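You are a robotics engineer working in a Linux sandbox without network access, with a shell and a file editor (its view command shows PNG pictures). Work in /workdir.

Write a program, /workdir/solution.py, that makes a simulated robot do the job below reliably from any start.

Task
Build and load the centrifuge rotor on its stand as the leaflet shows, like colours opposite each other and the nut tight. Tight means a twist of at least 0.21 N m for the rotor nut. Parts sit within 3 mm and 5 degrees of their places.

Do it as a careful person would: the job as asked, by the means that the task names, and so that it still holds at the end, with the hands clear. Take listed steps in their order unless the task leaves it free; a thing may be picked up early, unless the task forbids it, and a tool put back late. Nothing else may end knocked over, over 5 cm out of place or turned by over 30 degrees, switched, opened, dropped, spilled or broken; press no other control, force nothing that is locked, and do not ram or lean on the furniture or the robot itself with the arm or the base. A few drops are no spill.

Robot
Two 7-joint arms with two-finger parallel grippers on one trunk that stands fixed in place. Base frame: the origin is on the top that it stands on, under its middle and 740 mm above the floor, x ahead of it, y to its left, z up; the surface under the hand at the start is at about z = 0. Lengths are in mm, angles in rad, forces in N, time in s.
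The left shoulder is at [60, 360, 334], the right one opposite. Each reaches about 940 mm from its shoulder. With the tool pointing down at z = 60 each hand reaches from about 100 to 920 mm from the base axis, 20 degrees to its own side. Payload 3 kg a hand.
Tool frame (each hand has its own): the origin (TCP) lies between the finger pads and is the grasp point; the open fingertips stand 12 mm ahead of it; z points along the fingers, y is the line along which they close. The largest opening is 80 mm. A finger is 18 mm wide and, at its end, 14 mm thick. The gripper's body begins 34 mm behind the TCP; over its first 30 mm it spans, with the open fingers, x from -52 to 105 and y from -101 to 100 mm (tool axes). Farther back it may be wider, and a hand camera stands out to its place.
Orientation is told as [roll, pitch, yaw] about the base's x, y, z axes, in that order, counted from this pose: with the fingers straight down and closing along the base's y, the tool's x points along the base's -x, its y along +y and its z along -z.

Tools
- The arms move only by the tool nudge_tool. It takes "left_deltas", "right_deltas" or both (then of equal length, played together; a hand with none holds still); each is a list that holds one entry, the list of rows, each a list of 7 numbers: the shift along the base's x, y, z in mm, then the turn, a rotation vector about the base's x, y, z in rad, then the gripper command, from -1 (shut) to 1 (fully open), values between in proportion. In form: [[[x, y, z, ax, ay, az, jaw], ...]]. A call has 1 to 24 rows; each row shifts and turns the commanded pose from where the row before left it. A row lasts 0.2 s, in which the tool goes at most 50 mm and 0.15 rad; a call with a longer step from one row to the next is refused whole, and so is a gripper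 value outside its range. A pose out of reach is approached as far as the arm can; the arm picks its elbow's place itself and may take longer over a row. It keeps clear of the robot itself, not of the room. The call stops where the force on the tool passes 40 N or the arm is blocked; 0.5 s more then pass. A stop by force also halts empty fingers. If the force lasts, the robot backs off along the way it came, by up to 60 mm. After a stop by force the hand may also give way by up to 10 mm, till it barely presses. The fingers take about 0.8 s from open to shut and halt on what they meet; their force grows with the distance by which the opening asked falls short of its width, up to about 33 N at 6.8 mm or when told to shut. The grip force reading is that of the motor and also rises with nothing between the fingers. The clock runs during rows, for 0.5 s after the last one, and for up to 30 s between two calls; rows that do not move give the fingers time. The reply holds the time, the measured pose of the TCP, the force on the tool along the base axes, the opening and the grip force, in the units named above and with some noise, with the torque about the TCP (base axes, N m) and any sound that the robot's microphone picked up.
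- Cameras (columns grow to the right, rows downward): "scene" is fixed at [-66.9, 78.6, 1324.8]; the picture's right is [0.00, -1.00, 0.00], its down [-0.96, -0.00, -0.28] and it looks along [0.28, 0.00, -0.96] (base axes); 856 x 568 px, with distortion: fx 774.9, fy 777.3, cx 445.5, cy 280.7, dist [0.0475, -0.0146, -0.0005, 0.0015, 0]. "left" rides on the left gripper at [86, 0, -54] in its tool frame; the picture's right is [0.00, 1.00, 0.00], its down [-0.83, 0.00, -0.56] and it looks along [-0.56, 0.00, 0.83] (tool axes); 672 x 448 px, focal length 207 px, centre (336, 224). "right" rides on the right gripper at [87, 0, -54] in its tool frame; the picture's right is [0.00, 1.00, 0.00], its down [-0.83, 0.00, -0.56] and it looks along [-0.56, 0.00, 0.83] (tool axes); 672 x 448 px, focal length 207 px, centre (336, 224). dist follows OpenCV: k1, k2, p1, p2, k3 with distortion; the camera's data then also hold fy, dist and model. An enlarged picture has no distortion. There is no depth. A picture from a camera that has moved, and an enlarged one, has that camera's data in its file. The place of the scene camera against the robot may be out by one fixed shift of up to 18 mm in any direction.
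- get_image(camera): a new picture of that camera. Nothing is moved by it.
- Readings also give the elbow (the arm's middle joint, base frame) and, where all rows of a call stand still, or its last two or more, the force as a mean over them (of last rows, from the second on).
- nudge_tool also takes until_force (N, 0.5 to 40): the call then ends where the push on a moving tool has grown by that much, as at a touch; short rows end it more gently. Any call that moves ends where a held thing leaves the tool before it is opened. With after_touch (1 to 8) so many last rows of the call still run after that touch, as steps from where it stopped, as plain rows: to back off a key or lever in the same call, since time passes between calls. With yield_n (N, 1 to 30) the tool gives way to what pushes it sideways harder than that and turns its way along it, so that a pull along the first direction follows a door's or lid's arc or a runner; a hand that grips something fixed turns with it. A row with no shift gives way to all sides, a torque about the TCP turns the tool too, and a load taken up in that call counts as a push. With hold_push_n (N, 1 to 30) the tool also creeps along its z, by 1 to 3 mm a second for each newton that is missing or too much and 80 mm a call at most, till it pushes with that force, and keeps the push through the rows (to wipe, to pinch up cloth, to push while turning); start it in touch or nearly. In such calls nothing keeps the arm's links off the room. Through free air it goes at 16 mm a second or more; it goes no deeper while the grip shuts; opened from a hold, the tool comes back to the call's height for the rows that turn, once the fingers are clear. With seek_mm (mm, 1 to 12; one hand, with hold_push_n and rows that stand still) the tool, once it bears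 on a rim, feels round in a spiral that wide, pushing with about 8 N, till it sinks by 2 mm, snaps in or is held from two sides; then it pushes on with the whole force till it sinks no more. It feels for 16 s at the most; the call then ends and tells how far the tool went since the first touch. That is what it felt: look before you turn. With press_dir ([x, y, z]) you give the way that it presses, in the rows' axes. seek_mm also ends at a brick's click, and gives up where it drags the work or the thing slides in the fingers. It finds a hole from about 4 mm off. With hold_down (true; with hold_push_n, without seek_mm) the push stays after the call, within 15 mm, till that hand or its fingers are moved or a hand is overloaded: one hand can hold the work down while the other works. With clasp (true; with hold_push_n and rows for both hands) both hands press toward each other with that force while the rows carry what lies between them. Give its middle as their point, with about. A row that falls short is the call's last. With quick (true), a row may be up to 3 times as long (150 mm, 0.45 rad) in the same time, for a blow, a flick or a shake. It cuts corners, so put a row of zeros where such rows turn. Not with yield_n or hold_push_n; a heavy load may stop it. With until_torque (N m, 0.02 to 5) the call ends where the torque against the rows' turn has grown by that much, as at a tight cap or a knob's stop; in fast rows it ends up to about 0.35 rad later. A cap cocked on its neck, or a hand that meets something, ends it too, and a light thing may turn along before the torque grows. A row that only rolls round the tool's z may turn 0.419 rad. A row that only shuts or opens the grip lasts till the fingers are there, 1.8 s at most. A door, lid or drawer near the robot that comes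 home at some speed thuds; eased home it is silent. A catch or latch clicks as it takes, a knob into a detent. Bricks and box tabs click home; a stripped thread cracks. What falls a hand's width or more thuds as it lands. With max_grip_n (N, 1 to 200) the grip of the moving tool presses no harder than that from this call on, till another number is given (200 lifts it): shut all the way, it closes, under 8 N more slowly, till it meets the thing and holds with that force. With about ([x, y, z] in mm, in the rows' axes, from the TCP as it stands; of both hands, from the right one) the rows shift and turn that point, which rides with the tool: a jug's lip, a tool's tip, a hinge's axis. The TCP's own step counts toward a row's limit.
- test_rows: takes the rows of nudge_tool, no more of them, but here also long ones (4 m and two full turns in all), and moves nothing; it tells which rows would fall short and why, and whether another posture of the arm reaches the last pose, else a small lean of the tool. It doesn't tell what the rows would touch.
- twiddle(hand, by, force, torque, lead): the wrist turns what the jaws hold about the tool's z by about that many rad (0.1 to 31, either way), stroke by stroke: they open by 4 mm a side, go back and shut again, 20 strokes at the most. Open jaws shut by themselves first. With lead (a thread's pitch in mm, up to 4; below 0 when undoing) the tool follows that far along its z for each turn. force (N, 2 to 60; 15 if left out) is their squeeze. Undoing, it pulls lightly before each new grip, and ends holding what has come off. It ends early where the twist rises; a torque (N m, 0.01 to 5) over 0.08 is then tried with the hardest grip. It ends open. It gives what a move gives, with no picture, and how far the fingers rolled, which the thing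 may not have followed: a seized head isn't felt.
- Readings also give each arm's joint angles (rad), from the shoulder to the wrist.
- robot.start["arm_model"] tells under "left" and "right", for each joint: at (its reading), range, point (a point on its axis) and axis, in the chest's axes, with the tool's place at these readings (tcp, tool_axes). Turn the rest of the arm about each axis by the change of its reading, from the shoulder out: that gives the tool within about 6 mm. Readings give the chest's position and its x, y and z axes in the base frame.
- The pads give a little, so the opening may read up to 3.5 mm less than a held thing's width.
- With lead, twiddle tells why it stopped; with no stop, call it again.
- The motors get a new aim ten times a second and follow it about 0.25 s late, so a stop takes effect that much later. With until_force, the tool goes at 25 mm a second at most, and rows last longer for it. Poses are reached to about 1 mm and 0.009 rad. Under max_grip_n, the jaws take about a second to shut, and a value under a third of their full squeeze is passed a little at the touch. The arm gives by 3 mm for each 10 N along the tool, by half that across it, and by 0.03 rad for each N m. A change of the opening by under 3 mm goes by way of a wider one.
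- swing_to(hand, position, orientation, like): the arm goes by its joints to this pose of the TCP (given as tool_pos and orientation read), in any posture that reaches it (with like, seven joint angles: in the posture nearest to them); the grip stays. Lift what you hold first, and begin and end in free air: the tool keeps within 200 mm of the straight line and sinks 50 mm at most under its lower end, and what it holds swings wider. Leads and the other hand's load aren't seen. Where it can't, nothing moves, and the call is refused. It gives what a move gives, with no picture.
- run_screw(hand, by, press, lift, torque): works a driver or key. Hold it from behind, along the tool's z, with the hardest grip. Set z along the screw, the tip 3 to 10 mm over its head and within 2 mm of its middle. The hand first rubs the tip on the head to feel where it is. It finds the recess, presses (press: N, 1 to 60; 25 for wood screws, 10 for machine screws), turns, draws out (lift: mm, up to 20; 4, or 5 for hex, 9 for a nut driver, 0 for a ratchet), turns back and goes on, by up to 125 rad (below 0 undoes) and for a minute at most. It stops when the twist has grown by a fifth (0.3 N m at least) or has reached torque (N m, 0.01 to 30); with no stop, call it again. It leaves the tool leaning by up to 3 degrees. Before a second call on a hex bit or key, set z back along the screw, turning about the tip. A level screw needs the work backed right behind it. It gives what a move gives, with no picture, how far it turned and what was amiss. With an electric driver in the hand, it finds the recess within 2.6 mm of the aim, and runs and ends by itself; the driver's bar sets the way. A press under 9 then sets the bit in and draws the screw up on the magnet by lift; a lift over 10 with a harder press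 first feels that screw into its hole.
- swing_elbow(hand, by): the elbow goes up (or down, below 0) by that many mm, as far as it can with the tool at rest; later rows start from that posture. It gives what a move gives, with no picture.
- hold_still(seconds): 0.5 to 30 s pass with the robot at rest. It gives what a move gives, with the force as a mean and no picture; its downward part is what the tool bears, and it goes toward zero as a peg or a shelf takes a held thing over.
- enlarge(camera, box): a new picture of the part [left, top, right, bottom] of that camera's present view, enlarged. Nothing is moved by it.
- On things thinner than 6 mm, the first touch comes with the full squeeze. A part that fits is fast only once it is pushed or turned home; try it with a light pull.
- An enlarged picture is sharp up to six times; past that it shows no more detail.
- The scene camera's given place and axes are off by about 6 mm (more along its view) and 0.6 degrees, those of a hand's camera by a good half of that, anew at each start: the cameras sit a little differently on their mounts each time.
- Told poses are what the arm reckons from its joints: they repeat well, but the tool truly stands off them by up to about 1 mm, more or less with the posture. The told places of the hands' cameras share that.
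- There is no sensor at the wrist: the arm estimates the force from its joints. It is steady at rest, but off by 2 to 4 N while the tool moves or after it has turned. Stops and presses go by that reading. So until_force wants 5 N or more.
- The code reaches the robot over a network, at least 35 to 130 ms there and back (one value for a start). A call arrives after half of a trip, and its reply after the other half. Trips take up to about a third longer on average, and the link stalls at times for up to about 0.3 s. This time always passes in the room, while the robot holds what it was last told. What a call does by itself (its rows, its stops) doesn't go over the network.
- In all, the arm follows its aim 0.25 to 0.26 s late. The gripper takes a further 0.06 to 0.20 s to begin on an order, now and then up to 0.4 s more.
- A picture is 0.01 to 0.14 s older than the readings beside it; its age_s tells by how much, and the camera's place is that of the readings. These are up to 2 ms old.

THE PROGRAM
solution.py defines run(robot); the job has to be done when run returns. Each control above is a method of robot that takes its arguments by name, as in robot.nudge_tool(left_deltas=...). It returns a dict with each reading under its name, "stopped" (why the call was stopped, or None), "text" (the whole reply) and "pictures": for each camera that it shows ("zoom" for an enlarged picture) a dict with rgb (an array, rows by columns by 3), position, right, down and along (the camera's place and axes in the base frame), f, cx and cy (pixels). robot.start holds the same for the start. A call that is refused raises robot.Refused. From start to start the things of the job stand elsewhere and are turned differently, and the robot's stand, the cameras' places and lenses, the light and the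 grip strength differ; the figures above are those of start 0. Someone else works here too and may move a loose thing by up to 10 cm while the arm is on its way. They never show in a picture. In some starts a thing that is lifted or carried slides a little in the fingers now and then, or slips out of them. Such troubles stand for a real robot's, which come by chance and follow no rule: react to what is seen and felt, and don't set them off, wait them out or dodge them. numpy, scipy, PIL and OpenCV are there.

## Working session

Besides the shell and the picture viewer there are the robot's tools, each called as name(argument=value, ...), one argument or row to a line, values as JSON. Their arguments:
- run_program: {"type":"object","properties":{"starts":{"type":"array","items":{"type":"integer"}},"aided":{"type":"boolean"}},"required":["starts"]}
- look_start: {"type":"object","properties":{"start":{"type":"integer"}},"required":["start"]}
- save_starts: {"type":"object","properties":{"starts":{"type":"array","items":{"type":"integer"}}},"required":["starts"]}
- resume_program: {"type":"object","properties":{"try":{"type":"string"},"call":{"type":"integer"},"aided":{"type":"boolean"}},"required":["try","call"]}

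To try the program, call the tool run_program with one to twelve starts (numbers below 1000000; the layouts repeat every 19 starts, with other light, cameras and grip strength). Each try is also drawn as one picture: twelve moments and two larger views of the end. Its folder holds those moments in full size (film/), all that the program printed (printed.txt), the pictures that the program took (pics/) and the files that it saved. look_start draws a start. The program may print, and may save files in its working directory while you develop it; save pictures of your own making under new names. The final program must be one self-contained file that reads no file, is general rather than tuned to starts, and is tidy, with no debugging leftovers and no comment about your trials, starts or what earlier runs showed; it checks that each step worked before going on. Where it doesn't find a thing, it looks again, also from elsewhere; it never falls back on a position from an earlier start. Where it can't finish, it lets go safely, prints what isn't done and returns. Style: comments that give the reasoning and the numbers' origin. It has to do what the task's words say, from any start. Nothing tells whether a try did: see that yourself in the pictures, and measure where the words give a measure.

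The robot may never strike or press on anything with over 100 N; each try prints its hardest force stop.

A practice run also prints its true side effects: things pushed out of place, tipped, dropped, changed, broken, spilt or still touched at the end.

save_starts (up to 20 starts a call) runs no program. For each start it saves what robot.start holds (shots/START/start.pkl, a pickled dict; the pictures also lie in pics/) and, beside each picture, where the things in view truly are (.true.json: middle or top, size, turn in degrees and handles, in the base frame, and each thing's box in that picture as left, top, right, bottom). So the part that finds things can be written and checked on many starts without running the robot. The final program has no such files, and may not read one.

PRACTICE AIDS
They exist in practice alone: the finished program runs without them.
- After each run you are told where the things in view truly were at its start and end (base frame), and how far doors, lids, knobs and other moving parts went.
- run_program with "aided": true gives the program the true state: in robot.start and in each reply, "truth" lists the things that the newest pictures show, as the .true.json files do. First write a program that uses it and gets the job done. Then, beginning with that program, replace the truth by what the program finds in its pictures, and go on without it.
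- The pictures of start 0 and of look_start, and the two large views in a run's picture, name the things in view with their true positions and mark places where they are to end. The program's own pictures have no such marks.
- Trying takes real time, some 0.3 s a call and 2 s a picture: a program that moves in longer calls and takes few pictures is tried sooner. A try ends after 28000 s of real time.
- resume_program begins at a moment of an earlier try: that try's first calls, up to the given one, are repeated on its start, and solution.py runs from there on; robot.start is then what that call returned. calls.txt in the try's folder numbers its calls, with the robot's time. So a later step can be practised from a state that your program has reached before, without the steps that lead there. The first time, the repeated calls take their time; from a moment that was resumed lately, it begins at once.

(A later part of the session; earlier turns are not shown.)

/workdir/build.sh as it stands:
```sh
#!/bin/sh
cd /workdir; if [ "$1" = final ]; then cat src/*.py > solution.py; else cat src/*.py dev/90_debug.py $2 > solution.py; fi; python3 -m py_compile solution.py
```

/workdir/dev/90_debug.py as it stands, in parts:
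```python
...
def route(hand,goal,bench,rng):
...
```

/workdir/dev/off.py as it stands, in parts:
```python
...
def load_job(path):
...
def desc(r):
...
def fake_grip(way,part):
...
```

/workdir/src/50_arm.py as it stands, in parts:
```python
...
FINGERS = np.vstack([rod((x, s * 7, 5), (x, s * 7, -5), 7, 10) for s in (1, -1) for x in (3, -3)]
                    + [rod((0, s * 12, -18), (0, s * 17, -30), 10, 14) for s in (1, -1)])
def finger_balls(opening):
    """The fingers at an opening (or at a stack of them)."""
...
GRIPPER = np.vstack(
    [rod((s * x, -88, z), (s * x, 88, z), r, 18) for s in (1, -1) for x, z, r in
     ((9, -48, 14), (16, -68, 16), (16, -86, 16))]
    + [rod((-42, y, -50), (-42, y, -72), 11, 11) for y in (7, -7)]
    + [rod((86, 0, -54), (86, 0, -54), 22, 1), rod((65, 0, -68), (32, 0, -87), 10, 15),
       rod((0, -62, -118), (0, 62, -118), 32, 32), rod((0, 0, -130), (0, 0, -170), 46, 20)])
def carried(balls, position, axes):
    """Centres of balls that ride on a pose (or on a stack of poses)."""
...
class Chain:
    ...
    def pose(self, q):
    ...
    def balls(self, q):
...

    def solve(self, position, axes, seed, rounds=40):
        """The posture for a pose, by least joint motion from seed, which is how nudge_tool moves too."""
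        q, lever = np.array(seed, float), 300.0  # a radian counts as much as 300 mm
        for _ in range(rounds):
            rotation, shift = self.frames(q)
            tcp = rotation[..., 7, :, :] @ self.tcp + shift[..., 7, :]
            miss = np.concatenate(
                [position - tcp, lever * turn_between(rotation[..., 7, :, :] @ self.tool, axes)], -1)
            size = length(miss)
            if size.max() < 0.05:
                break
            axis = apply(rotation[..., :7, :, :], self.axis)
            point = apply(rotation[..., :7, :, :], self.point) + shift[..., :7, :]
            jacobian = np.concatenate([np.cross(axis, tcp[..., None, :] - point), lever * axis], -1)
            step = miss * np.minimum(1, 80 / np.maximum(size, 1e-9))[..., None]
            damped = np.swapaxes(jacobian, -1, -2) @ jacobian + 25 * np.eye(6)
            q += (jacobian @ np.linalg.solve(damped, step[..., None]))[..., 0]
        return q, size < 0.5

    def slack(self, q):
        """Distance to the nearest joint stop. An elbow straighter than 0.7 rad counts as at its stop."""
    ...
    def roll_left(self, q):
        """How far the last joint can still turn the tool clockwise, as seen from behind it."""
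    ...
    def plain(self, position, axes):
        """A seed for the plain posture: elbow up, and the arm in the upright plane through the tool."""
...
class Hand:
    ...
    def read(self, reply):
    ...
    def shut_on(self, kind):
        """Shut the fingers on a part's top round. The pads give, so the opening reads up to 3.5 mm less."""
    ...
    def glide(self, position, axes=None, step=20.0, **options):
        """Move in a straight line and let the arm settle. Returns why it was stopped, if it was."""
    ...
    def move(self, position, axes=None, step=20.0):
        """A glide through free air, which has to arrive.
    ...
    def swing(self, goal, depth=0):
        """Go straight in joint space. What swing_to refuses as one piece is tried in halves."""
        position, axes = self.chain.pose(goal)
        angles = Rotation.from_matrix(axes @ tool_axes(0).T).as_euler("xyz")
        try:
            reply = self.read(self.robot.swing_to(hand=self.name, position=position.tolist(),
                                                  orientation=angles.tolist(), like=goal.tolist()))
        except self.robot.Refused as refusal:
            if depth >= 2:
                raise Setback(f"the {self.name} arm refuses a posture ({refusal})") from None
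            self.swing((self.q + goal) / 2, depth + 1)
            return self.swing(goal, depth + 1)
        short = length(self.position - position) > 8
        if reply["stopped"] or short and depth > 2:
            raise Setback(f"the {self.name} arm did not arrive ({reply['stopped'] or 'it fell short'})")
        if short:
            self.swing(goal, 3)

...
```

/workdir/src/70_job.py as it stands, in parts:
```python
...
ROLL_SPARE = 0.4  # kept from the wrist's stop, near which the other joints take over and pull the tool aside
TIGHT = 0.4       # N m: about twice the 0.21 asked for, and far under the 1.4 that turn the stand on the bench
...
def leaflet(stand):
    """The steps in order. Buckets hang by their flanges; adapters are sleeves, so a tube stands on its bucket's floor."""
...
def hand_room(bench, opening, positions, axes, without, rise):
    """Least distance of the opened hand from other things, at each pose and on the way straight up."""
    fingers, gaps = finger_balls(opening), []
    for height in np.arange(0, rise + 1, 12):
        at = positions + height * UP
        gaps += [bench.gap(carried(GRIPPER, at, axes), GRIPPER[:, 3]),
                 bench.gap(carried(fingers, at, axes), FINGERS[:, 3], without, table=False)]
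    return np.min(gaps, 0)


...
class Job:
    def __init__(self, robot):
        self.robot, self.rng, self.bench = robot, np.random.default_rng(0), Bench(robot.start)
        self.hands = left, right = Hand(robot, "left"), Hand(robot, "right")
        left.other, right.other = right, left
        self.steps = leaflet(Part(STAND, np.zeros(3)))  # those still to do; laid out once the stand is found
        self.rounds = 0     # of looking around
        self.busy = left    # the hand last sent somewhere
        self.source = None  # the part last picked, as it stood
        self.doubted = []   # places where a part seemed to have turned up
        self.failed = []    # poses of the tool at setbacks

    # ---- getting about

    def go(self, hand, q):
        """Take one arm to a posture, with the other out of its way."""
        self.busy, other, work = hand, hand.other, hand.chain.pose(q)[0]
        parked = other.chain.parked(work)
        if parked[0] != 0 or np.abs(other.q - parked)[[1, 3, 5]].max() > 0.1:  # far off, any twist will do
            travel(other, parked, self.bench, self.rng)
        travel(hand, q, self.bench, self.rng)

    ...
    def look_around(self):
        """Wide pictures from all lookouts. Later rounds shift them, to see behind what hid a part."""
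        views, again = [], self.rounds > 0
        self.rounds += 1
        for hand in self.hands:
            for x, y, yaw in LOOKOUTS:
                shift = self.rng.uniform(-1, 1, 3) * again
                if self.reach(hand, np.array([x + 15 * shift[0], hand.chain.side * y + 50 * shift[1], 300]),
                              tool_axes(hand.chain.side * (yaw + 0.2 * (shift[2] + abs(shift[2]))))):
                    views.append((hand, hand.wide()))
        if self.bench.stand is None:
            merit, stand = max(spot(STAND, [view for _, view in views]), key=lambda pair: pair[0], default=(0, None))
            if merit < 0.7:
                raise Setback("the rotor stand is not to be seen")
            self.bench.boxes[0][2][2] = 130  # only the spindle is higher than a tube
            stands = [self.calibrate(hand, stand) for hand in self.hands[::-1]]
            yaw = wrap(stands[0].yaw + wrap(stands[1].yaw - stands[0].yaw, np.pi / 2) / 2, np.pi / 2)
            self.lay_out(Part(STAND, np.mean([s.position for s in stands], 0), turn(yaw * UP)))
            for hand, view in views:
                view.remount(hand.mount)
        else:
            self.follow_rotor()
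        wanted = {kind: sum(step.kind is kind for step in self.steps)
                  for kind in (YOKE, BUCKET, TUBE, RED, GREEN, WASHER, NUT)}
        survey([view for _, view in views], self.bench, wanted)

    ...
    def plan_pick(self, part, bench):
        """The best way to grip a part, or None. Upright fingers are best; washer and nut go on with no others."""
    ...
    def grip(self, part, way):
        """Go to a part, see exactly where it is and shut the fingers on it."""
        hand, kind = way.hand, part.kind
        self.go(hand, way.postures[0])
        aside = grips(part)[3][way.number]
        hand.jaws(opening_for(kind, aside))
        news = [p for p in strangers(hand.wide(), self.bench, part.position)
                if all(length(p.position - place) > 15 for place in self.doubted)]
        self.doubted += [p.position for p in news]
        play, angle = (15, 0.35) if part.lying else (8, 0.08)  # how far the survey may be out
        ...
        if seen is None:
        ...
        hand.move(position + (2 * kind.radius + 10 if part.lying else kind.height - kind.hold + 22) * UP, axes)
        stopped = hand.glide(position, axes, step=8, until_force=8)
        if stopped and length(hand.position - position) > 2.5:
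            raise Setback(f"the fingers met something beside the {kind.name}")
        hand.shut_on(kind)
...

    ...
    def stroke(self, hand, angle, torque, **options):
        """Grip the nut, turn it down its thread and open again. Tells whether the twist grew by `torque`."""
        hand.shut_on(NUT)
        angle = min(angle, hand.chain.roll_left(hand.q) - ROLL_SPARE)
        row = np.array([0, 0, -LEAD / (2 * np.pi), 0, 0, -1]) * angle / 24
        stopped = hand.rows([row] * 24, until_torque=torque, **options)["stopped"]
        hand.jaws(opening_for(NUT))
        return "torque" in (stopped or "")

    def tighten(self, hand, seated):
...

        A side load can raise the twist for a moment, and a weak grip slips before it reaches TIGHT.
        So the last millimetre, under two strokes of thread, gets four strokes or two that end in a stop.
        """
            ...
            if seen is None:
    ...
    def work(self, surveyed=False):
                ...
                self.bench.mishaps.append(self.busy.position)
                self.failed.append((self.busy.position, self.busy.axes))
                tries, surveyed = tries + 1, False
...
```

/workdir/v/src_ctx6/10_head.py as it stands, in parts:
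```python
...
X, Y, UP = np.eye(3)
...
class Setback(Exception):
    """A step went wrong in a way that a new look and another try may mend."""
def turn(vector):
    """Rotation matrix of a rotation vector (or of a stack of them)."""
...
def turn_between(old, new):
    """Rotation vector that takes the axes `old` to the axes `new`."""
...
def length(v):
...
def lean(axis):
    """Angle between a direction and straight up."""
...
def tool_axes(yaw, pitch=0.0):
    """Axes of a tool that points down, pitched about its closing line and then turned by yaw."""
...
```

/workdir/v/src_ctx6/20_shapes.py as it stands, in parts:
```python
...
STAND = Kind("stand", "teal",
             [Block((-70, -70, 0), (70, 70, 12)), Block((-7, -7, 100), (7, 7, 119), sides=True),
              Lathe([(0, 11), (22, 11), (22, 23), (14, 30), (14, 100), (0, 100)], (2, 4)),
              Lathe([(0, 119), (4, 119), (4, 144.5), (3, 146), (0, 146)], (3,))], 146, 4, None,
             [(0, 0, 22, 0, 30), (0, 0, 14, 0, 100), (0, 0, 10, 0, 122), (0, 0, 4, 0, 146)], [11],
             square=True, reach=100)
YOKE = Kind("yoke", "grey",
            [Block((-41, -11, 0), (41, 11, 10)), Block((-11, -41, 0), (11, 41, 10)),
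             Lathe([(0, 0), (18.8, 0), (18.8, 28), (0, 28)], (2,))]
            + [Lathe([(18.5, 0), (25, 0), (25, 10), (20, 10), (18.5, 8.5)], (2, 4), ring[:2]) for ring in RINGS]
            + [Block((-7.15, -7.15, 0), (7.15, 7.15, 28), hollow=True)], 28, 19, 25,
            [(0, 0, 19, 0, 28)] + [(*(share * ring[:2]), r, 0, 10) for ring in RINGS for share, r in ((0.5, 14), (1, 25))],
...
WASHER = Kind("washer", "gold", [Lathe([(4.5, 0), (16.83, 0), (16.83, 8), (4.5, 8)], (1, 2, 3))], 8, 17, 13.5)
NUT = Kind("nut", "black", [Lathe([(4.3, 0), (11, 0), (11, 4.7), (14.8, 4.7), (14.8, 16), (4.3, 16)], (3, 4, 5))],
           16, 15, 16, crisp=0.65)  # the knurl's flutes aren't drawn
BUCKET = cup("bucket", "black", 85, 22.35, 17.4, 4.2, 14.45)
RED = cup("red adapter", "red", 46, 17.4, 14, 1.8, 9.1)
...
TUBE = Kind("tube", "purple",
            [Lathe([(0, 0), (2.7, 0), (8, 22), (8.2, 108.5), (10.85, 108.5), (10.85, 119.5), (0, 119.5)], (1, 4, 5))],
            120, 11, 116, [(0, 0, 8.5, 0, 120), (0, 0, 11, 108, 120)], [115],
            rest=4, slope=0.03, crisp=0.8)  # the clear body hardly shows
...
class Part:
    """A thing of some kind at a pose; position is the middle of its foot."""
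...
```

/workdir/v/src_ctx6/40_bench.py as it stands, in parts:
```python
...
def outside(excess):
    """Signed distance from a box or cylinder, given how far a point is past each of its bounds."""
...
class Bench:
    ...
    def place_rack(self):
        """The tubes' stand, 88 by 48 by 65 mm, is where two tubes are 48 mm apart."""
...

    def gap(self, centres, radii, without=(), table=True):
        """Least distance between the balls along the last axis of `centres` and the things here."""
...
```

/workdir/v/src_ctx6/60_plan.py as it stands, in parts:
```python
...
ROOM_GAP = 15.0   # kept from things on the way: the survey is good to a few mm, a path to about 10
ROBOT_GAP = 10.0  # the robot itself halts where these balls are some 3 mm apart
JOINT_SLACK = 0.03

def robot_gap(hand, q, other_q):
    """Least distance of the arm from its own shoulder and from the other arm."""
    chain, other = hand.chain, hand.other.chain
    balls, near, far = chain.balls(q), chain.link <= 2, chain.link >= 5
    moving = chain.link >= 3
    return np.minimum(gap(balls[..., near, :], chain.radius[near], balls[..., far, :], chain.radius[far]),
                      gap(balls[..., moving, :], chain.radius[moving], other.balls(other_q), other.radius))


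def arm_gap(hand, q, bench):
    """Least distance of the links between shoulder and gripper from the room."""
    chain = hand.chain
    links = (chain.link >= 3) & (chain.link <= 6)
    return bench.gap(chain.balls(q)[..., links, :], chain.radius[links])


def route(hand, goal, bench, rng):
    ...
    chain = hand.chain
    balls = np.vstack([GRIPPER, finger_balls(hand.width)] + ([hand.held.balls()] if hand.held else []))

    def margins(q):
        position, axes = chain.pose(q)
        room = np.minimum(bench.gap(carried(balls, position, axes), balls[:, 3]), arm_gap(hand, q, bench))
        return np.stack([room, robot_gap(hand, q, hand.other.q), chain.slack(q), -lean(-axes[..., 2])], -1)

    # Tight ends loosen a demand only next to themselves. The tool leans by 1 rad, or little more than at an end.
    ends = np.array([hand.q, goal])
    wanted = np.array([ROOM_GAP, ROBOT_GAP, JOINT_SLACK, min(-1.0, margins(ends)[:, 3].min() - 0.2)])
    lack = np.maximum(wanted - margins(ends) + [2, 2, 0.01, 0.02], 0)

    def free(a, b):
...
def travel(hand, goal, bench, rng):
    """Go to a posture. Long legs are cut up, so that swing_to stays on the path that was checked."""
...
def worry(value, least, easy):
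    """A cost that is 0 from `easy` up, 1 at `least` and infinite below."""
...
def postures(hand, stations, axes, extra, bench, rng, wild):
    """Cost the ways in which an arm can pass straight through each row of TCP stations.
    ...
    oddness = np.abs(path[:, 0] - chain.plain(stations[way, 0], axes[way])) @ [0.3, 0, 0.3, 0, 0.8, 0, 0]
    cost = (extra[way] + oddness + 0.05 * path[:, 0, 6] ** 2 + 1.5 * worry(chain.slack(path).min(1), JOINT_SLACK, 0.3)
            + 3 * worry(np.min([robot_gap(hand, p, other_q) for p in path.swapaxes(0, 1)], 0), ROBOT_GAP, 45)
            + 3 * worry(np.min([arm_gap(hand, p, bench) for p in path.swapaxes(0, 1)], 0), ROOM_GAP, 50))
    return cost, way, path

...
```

View /tmp/m.png

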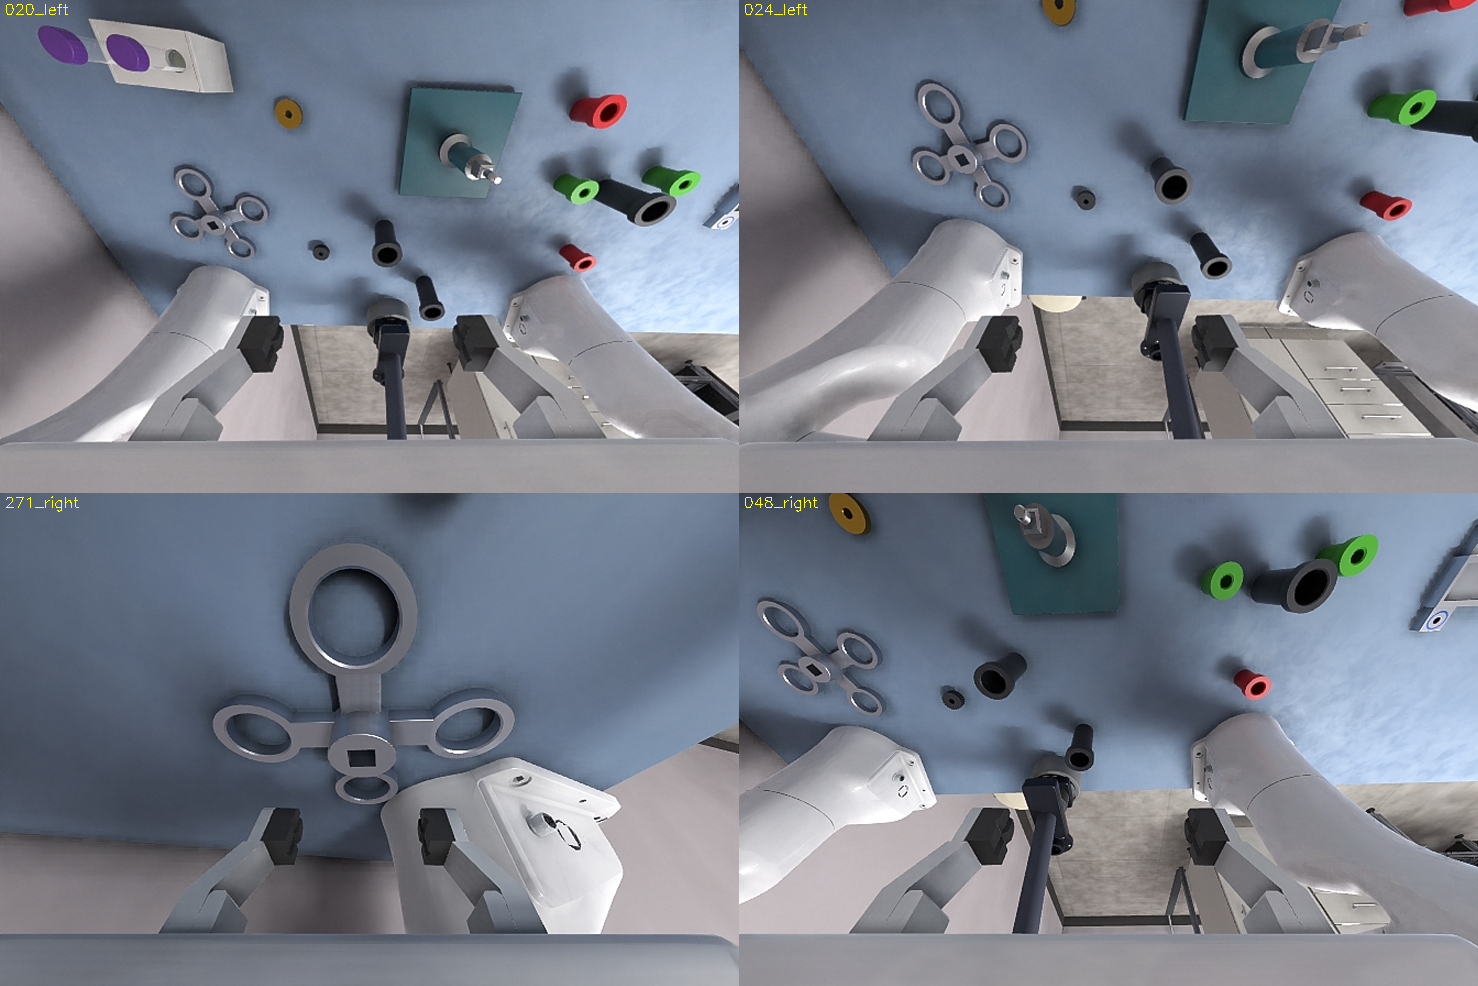

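```bash
cd /workdir && cp -r src v/src_ctx7 && python3 - <<'E'
import re
def sub(f,a,b,n=1):
    s=open(f).read(); assert s.count(a)==n,(f,a,s.count(a)); open(f,'w').write(s.replace(a,b))
B='src/40_bench.py'; P='src/60_plan.py'; J='src/70_job.py'; A='src/50_arm.py'
sub(B,'''    def gap(self, centres, radii, without=(), table=True):''','''    def foot_gap(self, centres, radii):
        """Least distance of balls from the zones round the arms' feet, which the robot refuses to enter.

        As test_rows shows, a foot is 73 mm in radius and 140 high and is shunned by up to 37 mm.
        """
        aside = length(centres[..., None, :2] - self.shoulders).min(-1)
        return (outside(np.stack([aside - 73, centres[..., 2] - 140], -1)) - 37 - radii).min(-1)

    def gap(self, centres, radii, without=(), table=True):''')
sub(P,'''ROBOT_GAP = 10.0  # the robot itself halts where these balls are some 3 mm apart
''','''ROBOT_GAP = 10.0  # the robot itself halts where an arm's balls are some 3 mm from its own shoulder
OTHER_ARM = 15.0  # and this much sooner at the other arm
''')
sub(P,'''    moving = chain.link >= 3
    return np.minimum(gap(balls[..., near, :], chain.radius[near], balls[..., far, :], chain.radius[far]),
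                      gap(balls[..., moving, :], chain.radius[moving], other.balls(other_q), other.radius))


def arm_gap(hand, q, bench):
    """Least distance of the links between shoulder and gripper from the room."""
    chain = hand.chain
    links = (chain.link >= 3) & (chain.link <= 6)
    return bench.gap(chain.balls(q)[..., links, :], chain.radius[links])
''','''    return np.minimum(gap(balls[..., near, :], chain.radius[near], balls[..., far, :], chain.radius[far]),
                      gap(balls, chain.radius, other.balls(other_q), other.radius) - OTHER_ARM)
''')
sub(P,'''    balls = np.vstack([GRIPPER, finger_balls(hand.width)] + ([hand.held.balls()] if hand.held else []))

    def margins(q):
        position, axes = chain.pose(q)
        room = np.minimum(bench.gap(carried(balls, position, axes), balls[:, 3]), arm_gap(hand, q, bench))
        return np.stack([room, robot_gap(hand, q, hand.other.q), chain.slack(q), -lean(-axes[..., 2])], -1)

    # Tight ends loosen a demand only next to themselves. The tool leans by 1 rad, or little more than at an end.
    ends = np.array([hand.q, goal])
    wanted = np.array([ROOM_GAP, ROBOT_GAP, JOINT_SLACK, min(-1.0, margins(ends)[:, 3].min() - 0.2)])
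    lack = np.maximum(wanted - margins(ends) + [2, 2, 0.01, 0.02], 0)
''','''    gripper = np.vstack([GRIPPER, finger_balls(hand.width)])
    load = hand.held.balls() if hand.held else gripper[-1:]

    def margins(q):
        """Gaps from the room, from the feet, of the load from the arms, between the arms; joint slack; less the lean."""
        position, axes = chain.pose(q)
        own = chain.mid_links(q), (carried(gripper, position, axes), gripper[:, 3])
        borne = carried(load, position, axes), load[:, 3]
        upper = chain.link <= 4
        arms = (chain.balls(q)[..., upper, :], chain.radius[upper]), (other.balls(hand.other.q), other.radius)
        return np.stack([np.min([bench.gap(*balls) for balls in (*own, borne)], 0),
                         np.min([bench.foot_gap(*balls) for balls in own], 0),
                         np.min([gap(*borne, *balls) for balls in arms], 0),
                         robot_gap(hand, q, hand.other.q), chain.slack(q), -lean(-axes[..., 2])], -1)

    # Tight ends loosen a demand only next to themselves. The tool leans by 1 rad, or little more than at an end.
    ends = np.array([hand.q, goal])
    wanted = np.array([ROOM_GAP, ROBOT_GAP, ROOM_GAP, ROBOT_GAP, JOINT_SLACK, min(-1, margins(ends)[:, -1].min() - 0.2)])
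    lack = np.maximum(wanted - margins(ends) + [2, 1, 1, 2, 0.01, 0.02], 0)
''')
sub(P,'''    chain = hand.chain
    gripper = np''','''    chain, other = hand.chain, hand.other.chain
    gripper = np''')
sub(P,'''    cost = (extra[way] + oddness + 0.05 * path[:, 0, 6] ** 2 + 1.5 * worry(chain.slack(path).min(1), JOINT_SLACK, 0.3)
            + 3 * worry(np.min([robot_gap(hand, p, other_q) for p in path.swapaxes(0, 1)], 0), ROBOT_GAP, 45)
            + 3 * worry(np.min([arm_gap(hand, p, bench) for p in path.swapaxes(0, 1)], 0), ROOM_GAP, 50))
''','''    links = chain.mid_links(path)
    cost = (extra[way] + oddness + 0.05 * path[:, 0, 6] ** 2 + 1.5 * worry(chain.slack(path).min(1), JOINT_SLACK, 0.3)
            + 3 * worry(np.min([robot_gap(hand, p, other_q) for p in path.swapaxes(0, 1)], 0), ROBOT_GAP, 40)
            + 3 * worry(bench.gap(*links).min(1), ROOM_GAP, 50) + 3 * worry(bench.foot_gap(*links).min(1), 0, 15))
''')
sub(A,'''    def solve(self, position, axes, seed, rounds=40):''','''    def mid_links(self, q):
        """Centres and radii of the balls between shoulder and gripper."""
        links = (self.link >= 3) & (self.link <= 6)
        return self.balls(q)[..., links, :], self.radius[links]

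    def solve(self, position, axes, seed, rounds=40):''')
sub(A,'''        """Go straight in joint space. What swing_to refuses as one piece is tried in halves."""''','''        """Go straight in joint space. What swing_to refuses is tried in halves, and a refused quarter by a glide."""''')
sub(A,'''        except self.robot.Refused as refusal:
            if depth >= 2:
                raise Setback(f"the {self.name} arm refuses a posture ({refusal})") from None
''','''        except self.robot.Refused:
            if depth >= 2:
                return self.move(position, axes)
''')
sub(J,'''    """Least distance of the opened hand from other things, at each pose and on the way straight up."""
    fingers, gaps = finger_balls(opening), []
    for height in np.arange(0, rise + 1, 12):
        at = positions + height * UP
        gaps += [bench.gap(carried(GRIPPER, at, axes), GRIPPER[:, 3]),
                 bench.gap(carried(fingers, at, axes), FINGERS[:, 3], without, table=False)]
''','''    """Least distance of the opened hand from other things, at each pose and on the way straight up."""
    gaps = []
    for height in np.arange(0, rise + 1, 12):
        body = carried(GRIPPER, positions + height * UP, axes), GRIPPER[:, 3]
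        fingers = carried(finger_balls(opening), positions + height * UP, axes), FINGERS[:, 3]
        gaps += [bench.gap(*body), bench.gap(*fingers, without, table=False),
                 bench.foot_gap(*body), bench.foot_gap(*fingers)]
''')
sub(J,'''        self.failed = []    # poses of the tool at setbacks
''','''        self.aim = left.position, left.axes  # the pose that it was sent to
        self.failed = []    # such poses at setbacks
''')
sub(J,'''        self.source = None  # the part last picked, as it stood
        self.doubted = []   # places where a part seemed to have turned up
        self.aim = left.position, left.axes  # the pose that it was sent to
        self.failed = []    # such poses at setbacks
''','''        self.aim = left.position, left.axes  # the pose that it was sent to
        self.failed = []    # such poses at setbacks
        self.source = None  # the part last picked, as it stood
        self.doubted = []   # places where a part seemed to have turned up
''')
sub(J,'''        self.busy, other, work = hand, hand.other, hand.chain.pose(q)[0]
        parked = other.chain.parked(work)
        if parked[0] != 0 or np.abs(other.q - parked)[[1, 3, 5]].max() > 0.1:  # far off, any twist will do
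            travel(other, parked, self.bench, self.rng)
''','''        self.busy, self.aim, other = hand, hand.chain.pose(q), hand.other
        parked = other.chain.parked(self.aim[0])
        if np.abs(other.q - parked)[slice(None) if parked[0] else [1, 3, 5]].max() > 0.1:  # far off, any twist will do
            if length((hand.position - other.chain.shoulder)[:2]) < 260:  # a shoulder that twists sweeps its housing round
                travel(hand, hand.chain.parked(hand.position), self.bench, self.rng)
            travel(other, parked, self.bench, self.rng)
''')
sub(J,'''                self.failed.append((self.busy.position, self.busy.axes))''','''                self.failed.append(self.aim)''')
sub(J,'''                for hand in self.hands:
                    travel(hand, hand.chain.parked(hand.position), self.bench, self.rng)''','''                for hand in (self.busy, self.busy.other):
                    travel(hand, hand.chain.parked(hand.position), self.bench, self.rng)''')
sub(J,'''        stopped = hand.glide(position, axes, step=8, until_force=8)
        if stopped and length(hand.position - position) > 2.5:
            raise Setback(f"the fingers met something beside the {kind.name}")''','''        hand.glide(position, axes, step=8, until_force=8)
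        if length(hand.position - position) > 3:
            raise Setback(f"the fingers did not get down to the {kind.name}")''')
E
grep -n "arm_gap" -r src dev/90_debug.py
cat > /tmp/h1.py <<'E'
exec(open('/workdir/dev/off.py').read())
import json,time
def truth_job(n):
    job=load_job('runs/042_start65/state_079.pkl'); b=job.bench
    T=json.load(open(glob.glob('/workdir/shots/%d/pics/*scene*.true.json'%n)[0])); T=T.get('things',T) if isinstance(T,dict) else T
    b.loose=[]; b.rack=[]; b.boxes=[]; b.walls=np.array([900.,1500]); b.stand=None
    for t in T:
        k={'rotor yoke':YOKE,'clamp washer':WASHER,'rotor bucket':BUCKET,'tube adapter':RED,'purple-capped tube':TUBE,'rotor nut':NUT}.get(t['name'])
        p=np.array([*t['centre'][:2],0.]); ax=turn(np.radians(t['yaw'])*UP)
        if k: b.loose.append(Part(k,p+k.rest*UP,ax))
        elif 'leaflet' in t['name']: b.boxes.append((p+[20,0,0],np.eye(3),np.array([100,220,200.])))
        elif 'rotor' in t['name'] or 'centrifuge' in t['name']: b.stand=Part(STAND,p,ax)
        elif 'tube stand' not in t['name']: b.boxes.append((p,ax,np.array(t['size'])*[.5,.5,1]))
    if b.stand is None: b.stand=Part(STAND,[400,0,0])
    b.place_rack(); job.steps=leaflet(b.stand)
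    return job,T
if __name__=='__main__':
  for n in range(19):
    job,T=truth_job(n); b=job.bench
    for p in list(b.loose):
        d=length(p.position[:2]-b.shoulders).min()
        if d<215:
            t=time.time(); w=job.plan_pick(p,b); s=''
            if w:
                h=w.hand; h.other.q=h.other.chain.parked(p.position); h.q=h.chain.parked(p.position); h.width=60.; h.held=None
                try:
                    t1=time.time(); r=route(h,w.postures[0],b,job.rng); s+=' in %d (%.1fs)'%(len(r),time.time()-t1)
                    fake_grip(w,p); h.q=w.postures[2]; h.width=2*p.kind.radius; b.loose.remove(p)
                    q,_=h.chain.solve(b.stand.top+80*UP,tool_axes(0),h.chain.plain(b.stand.top+80*UP,tool_axes(0)))
                    t1=time.time(); r=route(h,q,b,job.rng); s+=' out %d (%.1fs)'%(len(r),time.time()-t1)
                except Setback as e: s+=' '+str(e)
                if p not in b.loose: b.loose.append(p)
                h.held=None
            print(n,p.kind.name[:6],p.position[:2],round(d),desc(w),s,'%.1fs'%(time.time()-t),flush=True)
E
python3 /tmp/h1.py
```

```text
0 red ad [ 158. -174.] 210 left yaw -120 lean 0 camz 0.00 cost 0.5 q [ 1.04  0.41  0.33  2.24 -0.26  0.53 -0.52]  in 1 (0.1s) out 1 (0.1s) 1.9s
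1 red ad [  96. -159.] 204 left yaw -60 lean 0 camz 0.00 cost 2.2 q [ 0.37  0.75  1.09  2.25 -1.02  0.79  1.13]  in 2 (0.2s) out 3 (0.6s) 3.7s
1 nut [106. 199.] 167 right yaw -225 lean 0 camz -0.00 cost 4.6 q [ 0.8   0.64  0.66  2.12 -0.7   0.6  -0.4 ]  in 2 (0.1s) out 1 (0.1s) 4.0s
2 washer [208. 220.] 204 right yaw -255 lean 0 camz 0.00 cost 0.0 q [ 1.32  0.58 -0.    2.02  0.    0.54 -0.51]  in 1 (0.1s) out 1 (0.1s) 1.2s
2 bucket [ 174. -183.] 211 left yaw -90 lean 0 camz 0.00 cost 0.6 q [ 1.36  0.33  0.    2.21 -0.    0.61 -0.21]  in 1 (0.1s) out 1 (0.1s) 0.5s
3 nut [ 98. 170.] 194 right yaw -240 lean 0 camz -0.00 cost 1.6 q [ 0.45  0.83  1.01  2.19 -1.09  0.78  0.11]  in 2 (0.2s) out 1 (0.1s) 4.0s
5 yoke [233. 341.] 174 right yaw -210 lean 0 camz -0.00 cost 3.1 q [ 0.56  1.41  1.26  1.36 -1.34  1.3  -0.76]  in 2 (0.2s) out 2 (0.5s) 4.1s
5 red ad [ 246. -270.] 207 left yaw -120 lean 0 camz -0.00 cost 2.0 q [ 1.28  0.64  0.    1.79 -0.    0.71 -0.81]  in 1 (0.1s) out 1 (0.1s) 0.4s
7 washer [104. 165.] 200 right yaw -255 lean 0 camz -0.00 cost 1.5 q [ 0.46  0.79  0.97  2.2  -1.06  0.73  0.35]  in 2 (0.1s) out 1 (0.1s) 2.6s
7 bucket [ 151. -243.] 148 left yaw -135 lean 26 camz -0.44 cost 5.0 q [ 1.24  0.41  0.16  2.12  0.75  0.46 -1.64]  in 1 (0.1s) out 1 (0.1s) 0.3s
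8 yoke [213. 330.] 156 right yaw -210 lean 26 camz -0.44 cost 4.1 q [ 0.74  0.93  0.63  1.63 -0.08  0.64 -1.41]  in 2 (0.1s) out 2 (0.3s) 2.1s
8 bucket [ 228. -310.] 175 left yaw -135 lean 0 camz -0.00 cost 2.0 q [ 0.5   1.11  1.14  1.56 -1.07  1.19 -0.5 ]  in 2 (0.1s) out 2 (0.3s) 2.8s
10 washer [197. 437.] 157 left yaw -120 lean 13 camz -0.22 cost 10.2 q [-0.32  0.28 -0.51  2.82 -2.57 -0.35 -0.35]  in 1 (0.1s) out 2 (0.5s) 2.0s
10 nut [205. 215.] 205 right yaw -255 lean 0 camz -0.00 cost 0.0 q [ 1.32  0.56 -0.    2.04  0.    0.53 -0.51]  in 1 (0.1s) out 1 (0.1s) 1.1s
12 yoke [237. 309.] 184 right yaw -210 lean 0 camz -0.00 cost 1.0 q [ 0.78  0.93  0.66  1.57 -0.68  0.88 -0.93]  in 2 (0.1s) out 1 (0.1s) 1.8s
12 red ad [ 194. -326.] 138 left yaw -150 lean 37 camz -0.60 cost 9.7 q [ 1.12  0.75  0.18  1.66  0.78  0.76 -1.96]  in 1 (0.1s) out 1 (0.1s) 0.4s
13 red ad [137. 197.] 180 right yaw 90 lean 0 camz -0.00 cost 0.7 q [ 0.98  0.48  0.44  2.16 -0.37  0.57  0.12]  in 1 (0.1s) out 1 (0.1s) 1.6s
14 red ad [ 262. -347.] 202 left yaw -165 lean 0 camz 0.00 cost 2.0 q [ 0.62  1.25  1.08  1.3  -1.1   1.22 -1.13]  in 2 (0.1s) out 2 (0.2s) 2.2s
14 nut [153. 258.] 138 right yaw -210 lean 26 camz -0.44 cost 15.3 q [ 0.67  0.74  0.7   2.09  0.01  0.37 -1.42]  in 2 (0.1s) out 1 (0.1s) 2.0s
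15 bucket [ 269. -382.] 210 left yaw -165 lean 13 camz -0.22 cost 3.5 q [ 0.83  1.12  0.75  1.07 -0.47  1.15 -1.45]  in 1 (0.1s) out 2 (0.2s) 3.9s
15 red ad [ 202. -224.] 197 left yaw -105 lean 0 camz 0.00 cost 0.0 q [ 1.33  0.51  0.    2.02 -0.    0.6  -0.5 ]  in 1 (0.1s) out 1 (0.1s) 0.5s
16 washer [130. 237.] 142 right yaw -240 lean 26 camz -0.44 cost 10.7 q [ 1.08  0.6   0.42  2.17  0.75  0.08 -1.45]  in 1 (0.1s) out 1 (0.1s) 0.8s
17 bucket [ 198. -235.] 186 left yaw -120 lean 0 camz -0.00 cost 0.0 q [ 1.34  0.46  0.    1.99  0.    0.69 -0.75]  in 1 (0.1s) out 2 (0.2s) 0.6s
17 nut [206. 316.] 152 right yaw -180 lean 26 camz -0.44 cost 9.5 q [ 1.2   0.88  0.09  1.45  0.43  1.01 -2.15]  in 1 (0.1s) out 1 (0.1s) 0.8s
```

```bash
cd /workdir && awk '/STEP 2 nut/,/STEP 3/' runs/042_start75/log.txt | grep -E "roll|stroke|STOP|fit .* nut" | sed -e 's/stopped in//; s/the commanded pose now lies.*got//' | cut -c1-200
```

```text
[202]   fit 23 nut 0.77 top [142.95, 161.6, 16.0] d [-1.29, -0.93, 0.0] turn [0.0, 0.0, 0.0]
[214]   fit 24 nut 0.76 top [365.19, 90.17, 180.19] d [0.33, 0.33, 1.89] turn [0.0, 0.0, 0.0]
[214]   fit 25 nut 0.76 top [364.96, 90.43, 179.96] d [0.09, 0.58, -0.34] turn [0.33, 0.33, 0.0]
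[227]   roll [364.9, 89.7, 159.4] F [-2.0, -7.1, 5.3] grip 35.2 w 28.4
[229] stroke 3.0 0.4 False [1.25, 0.25, -0.28, 2.24, 0.12, 0.66, 1.54] cpu 0.02
[229]   fit 27 nut 0.73 top [364.97, 89.62, 158.29] d [0.67, -0.76, -1.11] turn [0.0, 0.0, 0.0]
[246]   STOP right  row 24 (right hand): the torque grew by the amount asked; the commanded pose is now the measured one [364.4, 90.0, 155.2] F [-0.5, -1.5, -5.4] w 29.0 []
[246]   roll [364.4, 90.0, 155.2] F [-0.5, -1.5, -5.4] grip 35.3 w 29.0
[247] stroke 3.0 0.4 True [1.19, 0.26, -0.21, 2.24, 0.08, 0.66, 1.54] cpu 0.01
[247]   fit 28 nut 0.77 top [364.04, 90.18, 158.35] d [-0.58, -0.13, 0.07] turn [0.0, 0.0, 0.0]
[262]   roll [364.1, 89.9, 157.3] F [-1.5, -4.5, 5.5] grip 34.8 w 29.2
[264] stroke 3.0 0.4 False [1.15, 0.25, -0.17, 2.25, 0.06, 0.64, 1.59] cpu 0.01
[264]   fit 29 nut 0.78 top [364.19, 89.74, 157.55] d [-0.43, -0.57, -0.8] turn [0.0, 0.0, 0.0]
[282]   roll [364.4, 90.1, 156.7] F [1.5, -3.3, -3.0] grip 35.0 w 28.6
[284] stroke 3.0 0.4 False [1.08, 0.25, -0.1, 2.24, 0.05, 0.65, 1.58] cpu 0.02
[284]   fit 30 nut 0.78 top [364.45, 89.83, 156.71] d [-0.16, -0.49, -0.84] turn [0.0, 0.0, 0.0]
[296]   STOP right  row 9 (right hand): the torque grew by the amount asked; the commanded pose is now the measured one [364.2, 90.5, 157.0] F [-0.2, 0.9, -0.1] w 29.0 []
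[296]   roll [364.2, 90.5, 157.0] F [-0.2, 0.9, -0.1] grip 35.0 w 29.0
[297] stroke 3.0 0.4 True [0.82, 0.25, 0.16, 2.24, -0.07, 0.65, -0.36] cpu 0.01
[297]   fit 31 nut 0.79 top [364.02, 89.76, 157.25] d [-0.6, -0.56, 0.54] turn [0.0, 0.0, 0.0]
[310]   STOP right  row 22 (right hand): the torque grew by the amount asked; the commanded pose is now the measured one [364.0, 90.2, 156.7] F [0.5, -0.6, -3.7] w 29.2 []
[310]   roll [364.0, 90.2, 156.7] F [0.5, -0.6, -3.7] grip 34.5 w 29.2
[312] stroke 3.0 0.4 True [0.96, 0.25, 0.01, 2.24, -0.0, 0.65, 1.12] cpu 0.02
[312]   fit 32 nut 0.79 top [364.57, 90.14, 156.3] d [-0.05, -0.18, -0.94] turn [0.0, 0.0, 0.0]
[328]   roll [364.6, 89.9, 156.1] F [4.7, 0.4, -4.4] grip 34.9 w 28.6
[330] stroke 3.0 0.4 False [1.01, 0.25, -0.04, 2.25, 0.01, 0.64, 1.56] cpu 0.02
[330]   fit 33 nut 0.8 top [363.86, 90.25, 155.96] d [-0.76, -0.06, -0.34] turn [0.0, 0.0, 0.0]
[345]   roll [364.8, 89.7, 156.4] F [5.3, -1.0, -4.9] grip 35.4 w 29.0
[346] stroke 3.0 0.4 False [1.0, 0.25, -0.02, 2.24, 0.01, 0.66, 1.55] cpu 0.01
[346]   fit 34 nut 0.76 top [363.84, 90.29, 155.44] d [-0.77, -0.02, -0.52] turn [0.0, 0.0, 0.0]
[361]   STOP right  row 19 (right hand): the torque grew by the amount asked; the commanded pose is now the measured one [364.6, 90.2, 153.5] F [0.7, -0.8, -3.8] w 29.0 []
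[361]   roll [364.6, 90.2, 153.5] F [0.7, -0.8, -3.8] grip 35.4 w 29.0
[362] stroke 3.0 0.4 True [0.89, 0.26, 0.08, 2.24, -0.04, 0.65, 0.83] cpu 0.01
[362]   fit 35 nut 0.76 top [363.74, 89.96, 155.31] d [-0.88, -0.35, -0.13] turn [0.0, 0.0, 0.0]
[376]   STOP right  row 19 (right hand): the torque grew by the amount asked; the commanded pose is now the measured one [364.3, 90.1, 155.7] F [0.3, 0.1, -2.6] w 29.0 []
[376]   roll [364.3, 90.1, 155.7] F [0.3, 0.1, -2.6] grip 34.9 w 29.0
[377] stroke 3.0 0.4 True [0.85, 0.25, 0.12, 2.24, -0.05, 0.65, 0.9] cpu 0.01
[377]   fit 36 nut 0.74 top [364.52, 90.07, 154.31] d [-0.1, -0.24, -1.0] turn [0.0, 0.0, 0.0]
[391]   roll [364.0, 90.2, 153.1] F [1.0, 0.6, -5.0] grip 34.9 w 29.2
[392] stroke 3.0 0.4 False [0.91, 0.26, 0.07, 2.25, -0.03, 0.64, 1.57] cpu 0.01
[392]   fit 37 nut 0.73 top [364.04, 90.17, 153.8] d [-0.58, -0.15, -0.52] turn [0.0, 0.0, 0.0]
[405]   STOP right  row 16 (right hand): the torque grew by the amount asked; the commanded pose is now the measured one [364.2, 90.2, 152.9] F [-0.2, -1.2, -1.3] w 28.4 []
[405]   roll [364.2, 90.2, 152.9] F [-0.2, -1.2, -1.3] grip 35.4 w 28.4
[406] stroke 3.0 0.4 True [0.78, 0.26, 0.2, 2.24, -0.09, 0.65, 0.5] cpu 0.02
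[406]   fit 38 nut 0.74 top [364.16, 90.02, 153.72] d [-0.46, -0.29, -0.07] turn [0.0, 0.0, 0.0]
[418]   STOP right  row 16 (right hand): the torque grew by the amount asked; the commanded pose is now the measured one [364.6, 90.3, 152.3] F [-1.0, -0.4, -1.3] w 29.2 []
[418]   roll [364.6, 90.3, 152.3] F [-1.0, -0.4, -1.3] grip 35.4 w 29.2
[420] stroke 3.0 0.4 True [0.75, 0.26, 0.22, 2.24, -0.09, 0.64, 0.52] cpu 0.02
[420]   fit 39 nut 0.74 top [364.7, 90.19, 153.07] d [0.08, -0.12, -0.66] turn [0.0, 0.0, 0.0]
[435]   STOP right  row 24 (right hand): the torque grew by the amount asked; the commanded pose is now the measured one [364.4, 89.8, 151.7] F [1.5, -3.7, -4.3] w 28.6 []
[435]   roll [364.4, 89.8, 151.7] F [1.5, -3.7, -4.3] grip 34.2 w 28.6
[436] stroke 3.0 0.4 True [0.85, 0.26, 0.12, 2.25, -0.05, 0.63, 1.44] cpu 0.02
[436]   fit 40 nut 0.76 top [363.94, 89.89, 152.69] d [-0.68, -0.42, -0.37] turn [0.0, 0.0, 0.0]
[452]   roll [364.4, 90.1, 151.1] F [1.5, 0.4, -4.8] grip 35.0 w 28.6
[454] stroke 3.0 0.4 False [0.84, 0.26, 0.13, 2.25, -0.06, 0.63, 1.55] cpu 0.02
[454]   fit 41 nut 0.76 top [364.23, 90.09, 151.96] d [-0.39, -0.22, -0.74] turn [0.0, 0.0, 0.0]
[464]   STOP right  row 7 (right hand): the torque grew by the amount asked; the commanded pose is now the measured one [364.5, 90.4, 151.9] F [1.2, 2.8, -0.3] w 29.2 []
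[464]   roll [364.5, 90.4, 151.9] F [1.2, 2.8, -0.3] grip 35.5 w 29.2
[466] stroke 3.0 0.4 True [0.58, 0.28, 0.4, 2.24, -0.2, 0.64, -0.48] cpu 0.01
[466]   fit 42 nut 0.8 top [364.7, 90.3, 151.89] d [0.08, -0.01, -0.07] turn [0.0, 0.0, 0.0]
[471]   STOP right  row 2 (right hand): the torque grew by the amount asked; the commanded pose is now the measured one [364.7, 89.8, 152.1] F [0.3, 0.5, 0.6] w 28.4 []
[471]   roll [364.7, 89.8, 152.1] F [0.3, 0.5, 0.6] grip 34.9 w 28.4
[472] stroke 0.8 0.3 True [0.46, 0.3, 0.52, 2.24, -0.24, 0.65, -1.17] cpu 0.01
[474]   fit 43 nut 0.77 top [364.7, 89.93, 152.54] d [0.08, -0.39, 0.54] turn [0.0, 0.0, 0.0]
```

```bash
cd /workdir && for s in 64 66 70; do echo == $s; awk '/STEP 2 nut/,/STEP 3/' runs/042_start$s/log.txt | grep -E "roll|STOP" | sed -e 's/stopped in//; s/the commanded pose now lies.*got//' | cut -c1-140 | tail -16; done
```

```text
== 64
[296]   roll [365.4, -10.0, 157.3] F [7.1, 3.8, -1.0] grip 40.9 w 29.0
[312]   roll [365.9, -10.2, 157.6] F [6.2, 2.8, -1.7] grip 41.2 w 29.0
[328]   roll [365.5, -10.3, 154.4] F [7.2, 1.8, -0.9] grip 41.4 w 28.5
[344]   roll [365.8, -10.5, 154.1] F [4.1, 0.7, -1.4] grip 40.7 w 29.2
[360]   roll [365.7, -10.2, 157.3] F [5.2, 0.8, -1.8] grip 41.6 w 28.8
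[376]   roll [365.8, -10.4, 154.5] F [4.2, 2.5, -1.8] grip 40.6 w 28.5
[391]   roll [365.6, -10.5, 154.2] F [5.8, 0.1, -2.7] grip 40.8 w 29.2
[407]   roll [365.7, -10.4, 155.0] F [9.4, 1.1, -2.2] grip 41.1 w 28.8
[423]   roll [365.8, -10.3, 154.4] F [4.0, 2.2, -0.7] grip 40.9 w 28.3
[439]   roll [365.4, -10.0, 151.5] F [6.1, 4.1, -6.1] grip 41.2 w 29.2
[456]   STOP right  row 24 (right hand): the torque grew by the amount asked; the commanded pose is now the measured one [365.3, -9.9, 151.8
[456]   roll [365.3, -9.9, 151.8] F [1.2, 0.8, 0.6] grip 40.8 w 28.5
[468]   STOP right  row 3 (right hand): the torque grew by the amount asked; the commanded pose is now the measured one [365.4, -9.9, 151.1]
[468]   roll [365.4, -9.9, 151.1] F [-2.4, 0.2, 0.9] grip 40.6 w 28.5
[474]   STOP right  row 2 (right hand): the torque grew by the amount asked; the commanded pose is now the measured one [365.1, -9.4, 151.4]
[474]   roll [365.1, -9.4, 151.4] F [-0.6, 0.6, 0.6] grip 41.2 w 29.2
== 66
[264]   roll [365.1, 89.9, 157.1] F [-3.4, -5.3, 5.7] grip 42.6 w 28.7
[281]   roll [365.0, 89.9, 153.8] F [-2.1, -6.9, 3.6] grip 43.3 w 28.5
[296]   roll [365.3, 89.9, 153.5] F [0.1, -3.4, 0.8] grip 43.2 w 29.1
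[313]   roll [365.2, 90.0, 156.5] F [-2.4, -2.5, -3.3] grip 42.8 w 28.7
[330]   roll [364.9, 90.2, 156.7] F [-2.4, -1.7, -2.4] grip 43.5 w 28.9
[347]   roll [364.7, 90.2, 153.6] F [-0.7, -4.5, 3.9] grip 42.7 w 28.9
[364]   roll [364.9, 90.0, 153.9] F [-0.5, -3.3, 3.2] grip 42.9 w 28.7
[381]   roll [364.7, 90.1, 153.8] F [-2.9, -4.1, 0.5] grip 42.8 w 29.1
[397]   roll [365.4, 89.7, 153.9] F [-0.2, -3.4, 1.5] grip 43.1 w 28.3
[412]   roll [364.9, 89.9, 154.0] F [-2.6, -4.1, 2.9] grip 43.1 w 29.1
[428]   roll [364.9, 90.1, 154.1] F [-3.1, -5.2, 1.7] grip 43.1 w 28.3
[443]   roll [364.9, 90.1, 151.2] F [-2.8, -4.2, 0.2] grip 43.0 w 29.1
[454]   STOP right  row 4 (right hand): the torque grew by the amount asked; the commanded pose is now the measured one [364.9, 90.1, 151.6]
[454]   roll [364.9, 90.1, 151.6] F [-2.0, -1.3, 0.0] grip 43.1 w 28.5
[459]   STOP right  row 2 (right hand): the torque grew by the amount asked; the commanded pose is now the measured one [364.8, 90.2, 151.7]
[459]   roll [364.8, 90.2, 151.7] F [1.0, 0.2, -0.9] grip 42.3 w 29.1
== 70
[216]   roll [365.2, 89.9, 159.4] F [7.0, 3.2, 3.0] grip 28.2 w 29.2
[232]   roll [365.4, 89.8, 158.2] F [6.7, -0.5, 3.7] grip 27.8 w 28.9
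[248]   roll [365.1, 89.8, 156.9] F [6.0, -0.4, 3.0] grip 27.7 w 28.9
[265]   roll [365.2, 89.9, 157.0] F [6.5, 1.9, 2.3] grip 28.2 w 29.2
[282]   roll [365.3, 89.7, 157.1] F [5.5, -0.4, 2.3] grip 28.0 w 28.5
[299]   roll [365.4, 89.8, 156.6] F [5.8, 1.7, 2.6] grip 28.5 w 28.9
[317]   roll [365.3, 89.8, 153.9] F [6.5, -2.4, 2.0] grip 27.8 w 29.2
[335]   roll [365.0, 90.0, 153.7] F [7.0, 1.9, -0.9] grip 27.5 w 28.5
[353]   roll [365.1, 90.0, 153.6] F [7.1, 3.3, -0.3] grip 27.9 w 29.2
[371]   roll [365.2, 89.9, 153.7] F [4.4, -1.9, 5.1] grip 28.0 w 28.9
[388]   roll [365.5, 89.8, 151.1] F [8.2, -2.2, 3.8] grip 27.4 w 28.5
[404]   roll [365.3, 89.9, 154.4] F [9.2, -2.2, 3.3] grip 28.3 w 29.2
[421]   STOP right  row 23 (right hand): the torque grew by the amount asked; the commanded pose is now the measured one [364.8, 89.6, 151.2
[421]   roll [364.8, 89.6, 151.2] F [3.2, 1.4, 3.1] grip 28.2 w 28.5
[432]   STOP right  row 3 (right hand): the torque grew by the amount asked; the commanded pose is now the measured one [364.8, 90.3, 151.0]
[432]   roll [364.8, 90.3, 151.0] F [2.2, -0.9, 0.7] grip 27.3 w 28.5
```

```bash
cd /workdir && python3 - <<'E'
def sub(f,a,b,n=1):
    s=open(f).read(); assert s.count(a)==n,(f,a,s.count(a)); open(f,'w').write(s.replace(a,b))
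J='src/70_job.py'
sub(J,'''        """Grip the nut, turn it down its thread and open again. Tells whether the twist grew by `torque`."""
        hand.shut_on(NUT)
        angle = min(angle, hand.chain.roll_left(hand.q) - ROLL_SPARE)
''','''        """Grip the nut, turn it down its thread and open again.

        Tells whether the twist grew by `torque` within a radian: a nut that goes further was still loose.
        """
        hand.shut_on(NUT)
        angle, before = min(angle, hand.chain.roll_left(hand.q) - ROLL_SPARE), hand.axes
''')
sub(J,'''        return "torque" in (stopped or "")''','''        return "torque" in (stopped or "") and length(turn_between(before, hand.axes)) < 1''')
sub(J,'''        A side load can raise the twist for a moment, and a weak grip slips before it reaches TIGHT.
        So the last millimetre, under two strokes of thread, gets four strokes or two that end in a stop.''','''        The twist is reckoned from the joints and may jump for a moment, and a weak grip slips before
        TIGHT. So the last millimetre, under two strokes of thread, gets four strokes or two that stop at once.''')
E
./build.sh
```

```text
(no output)
```

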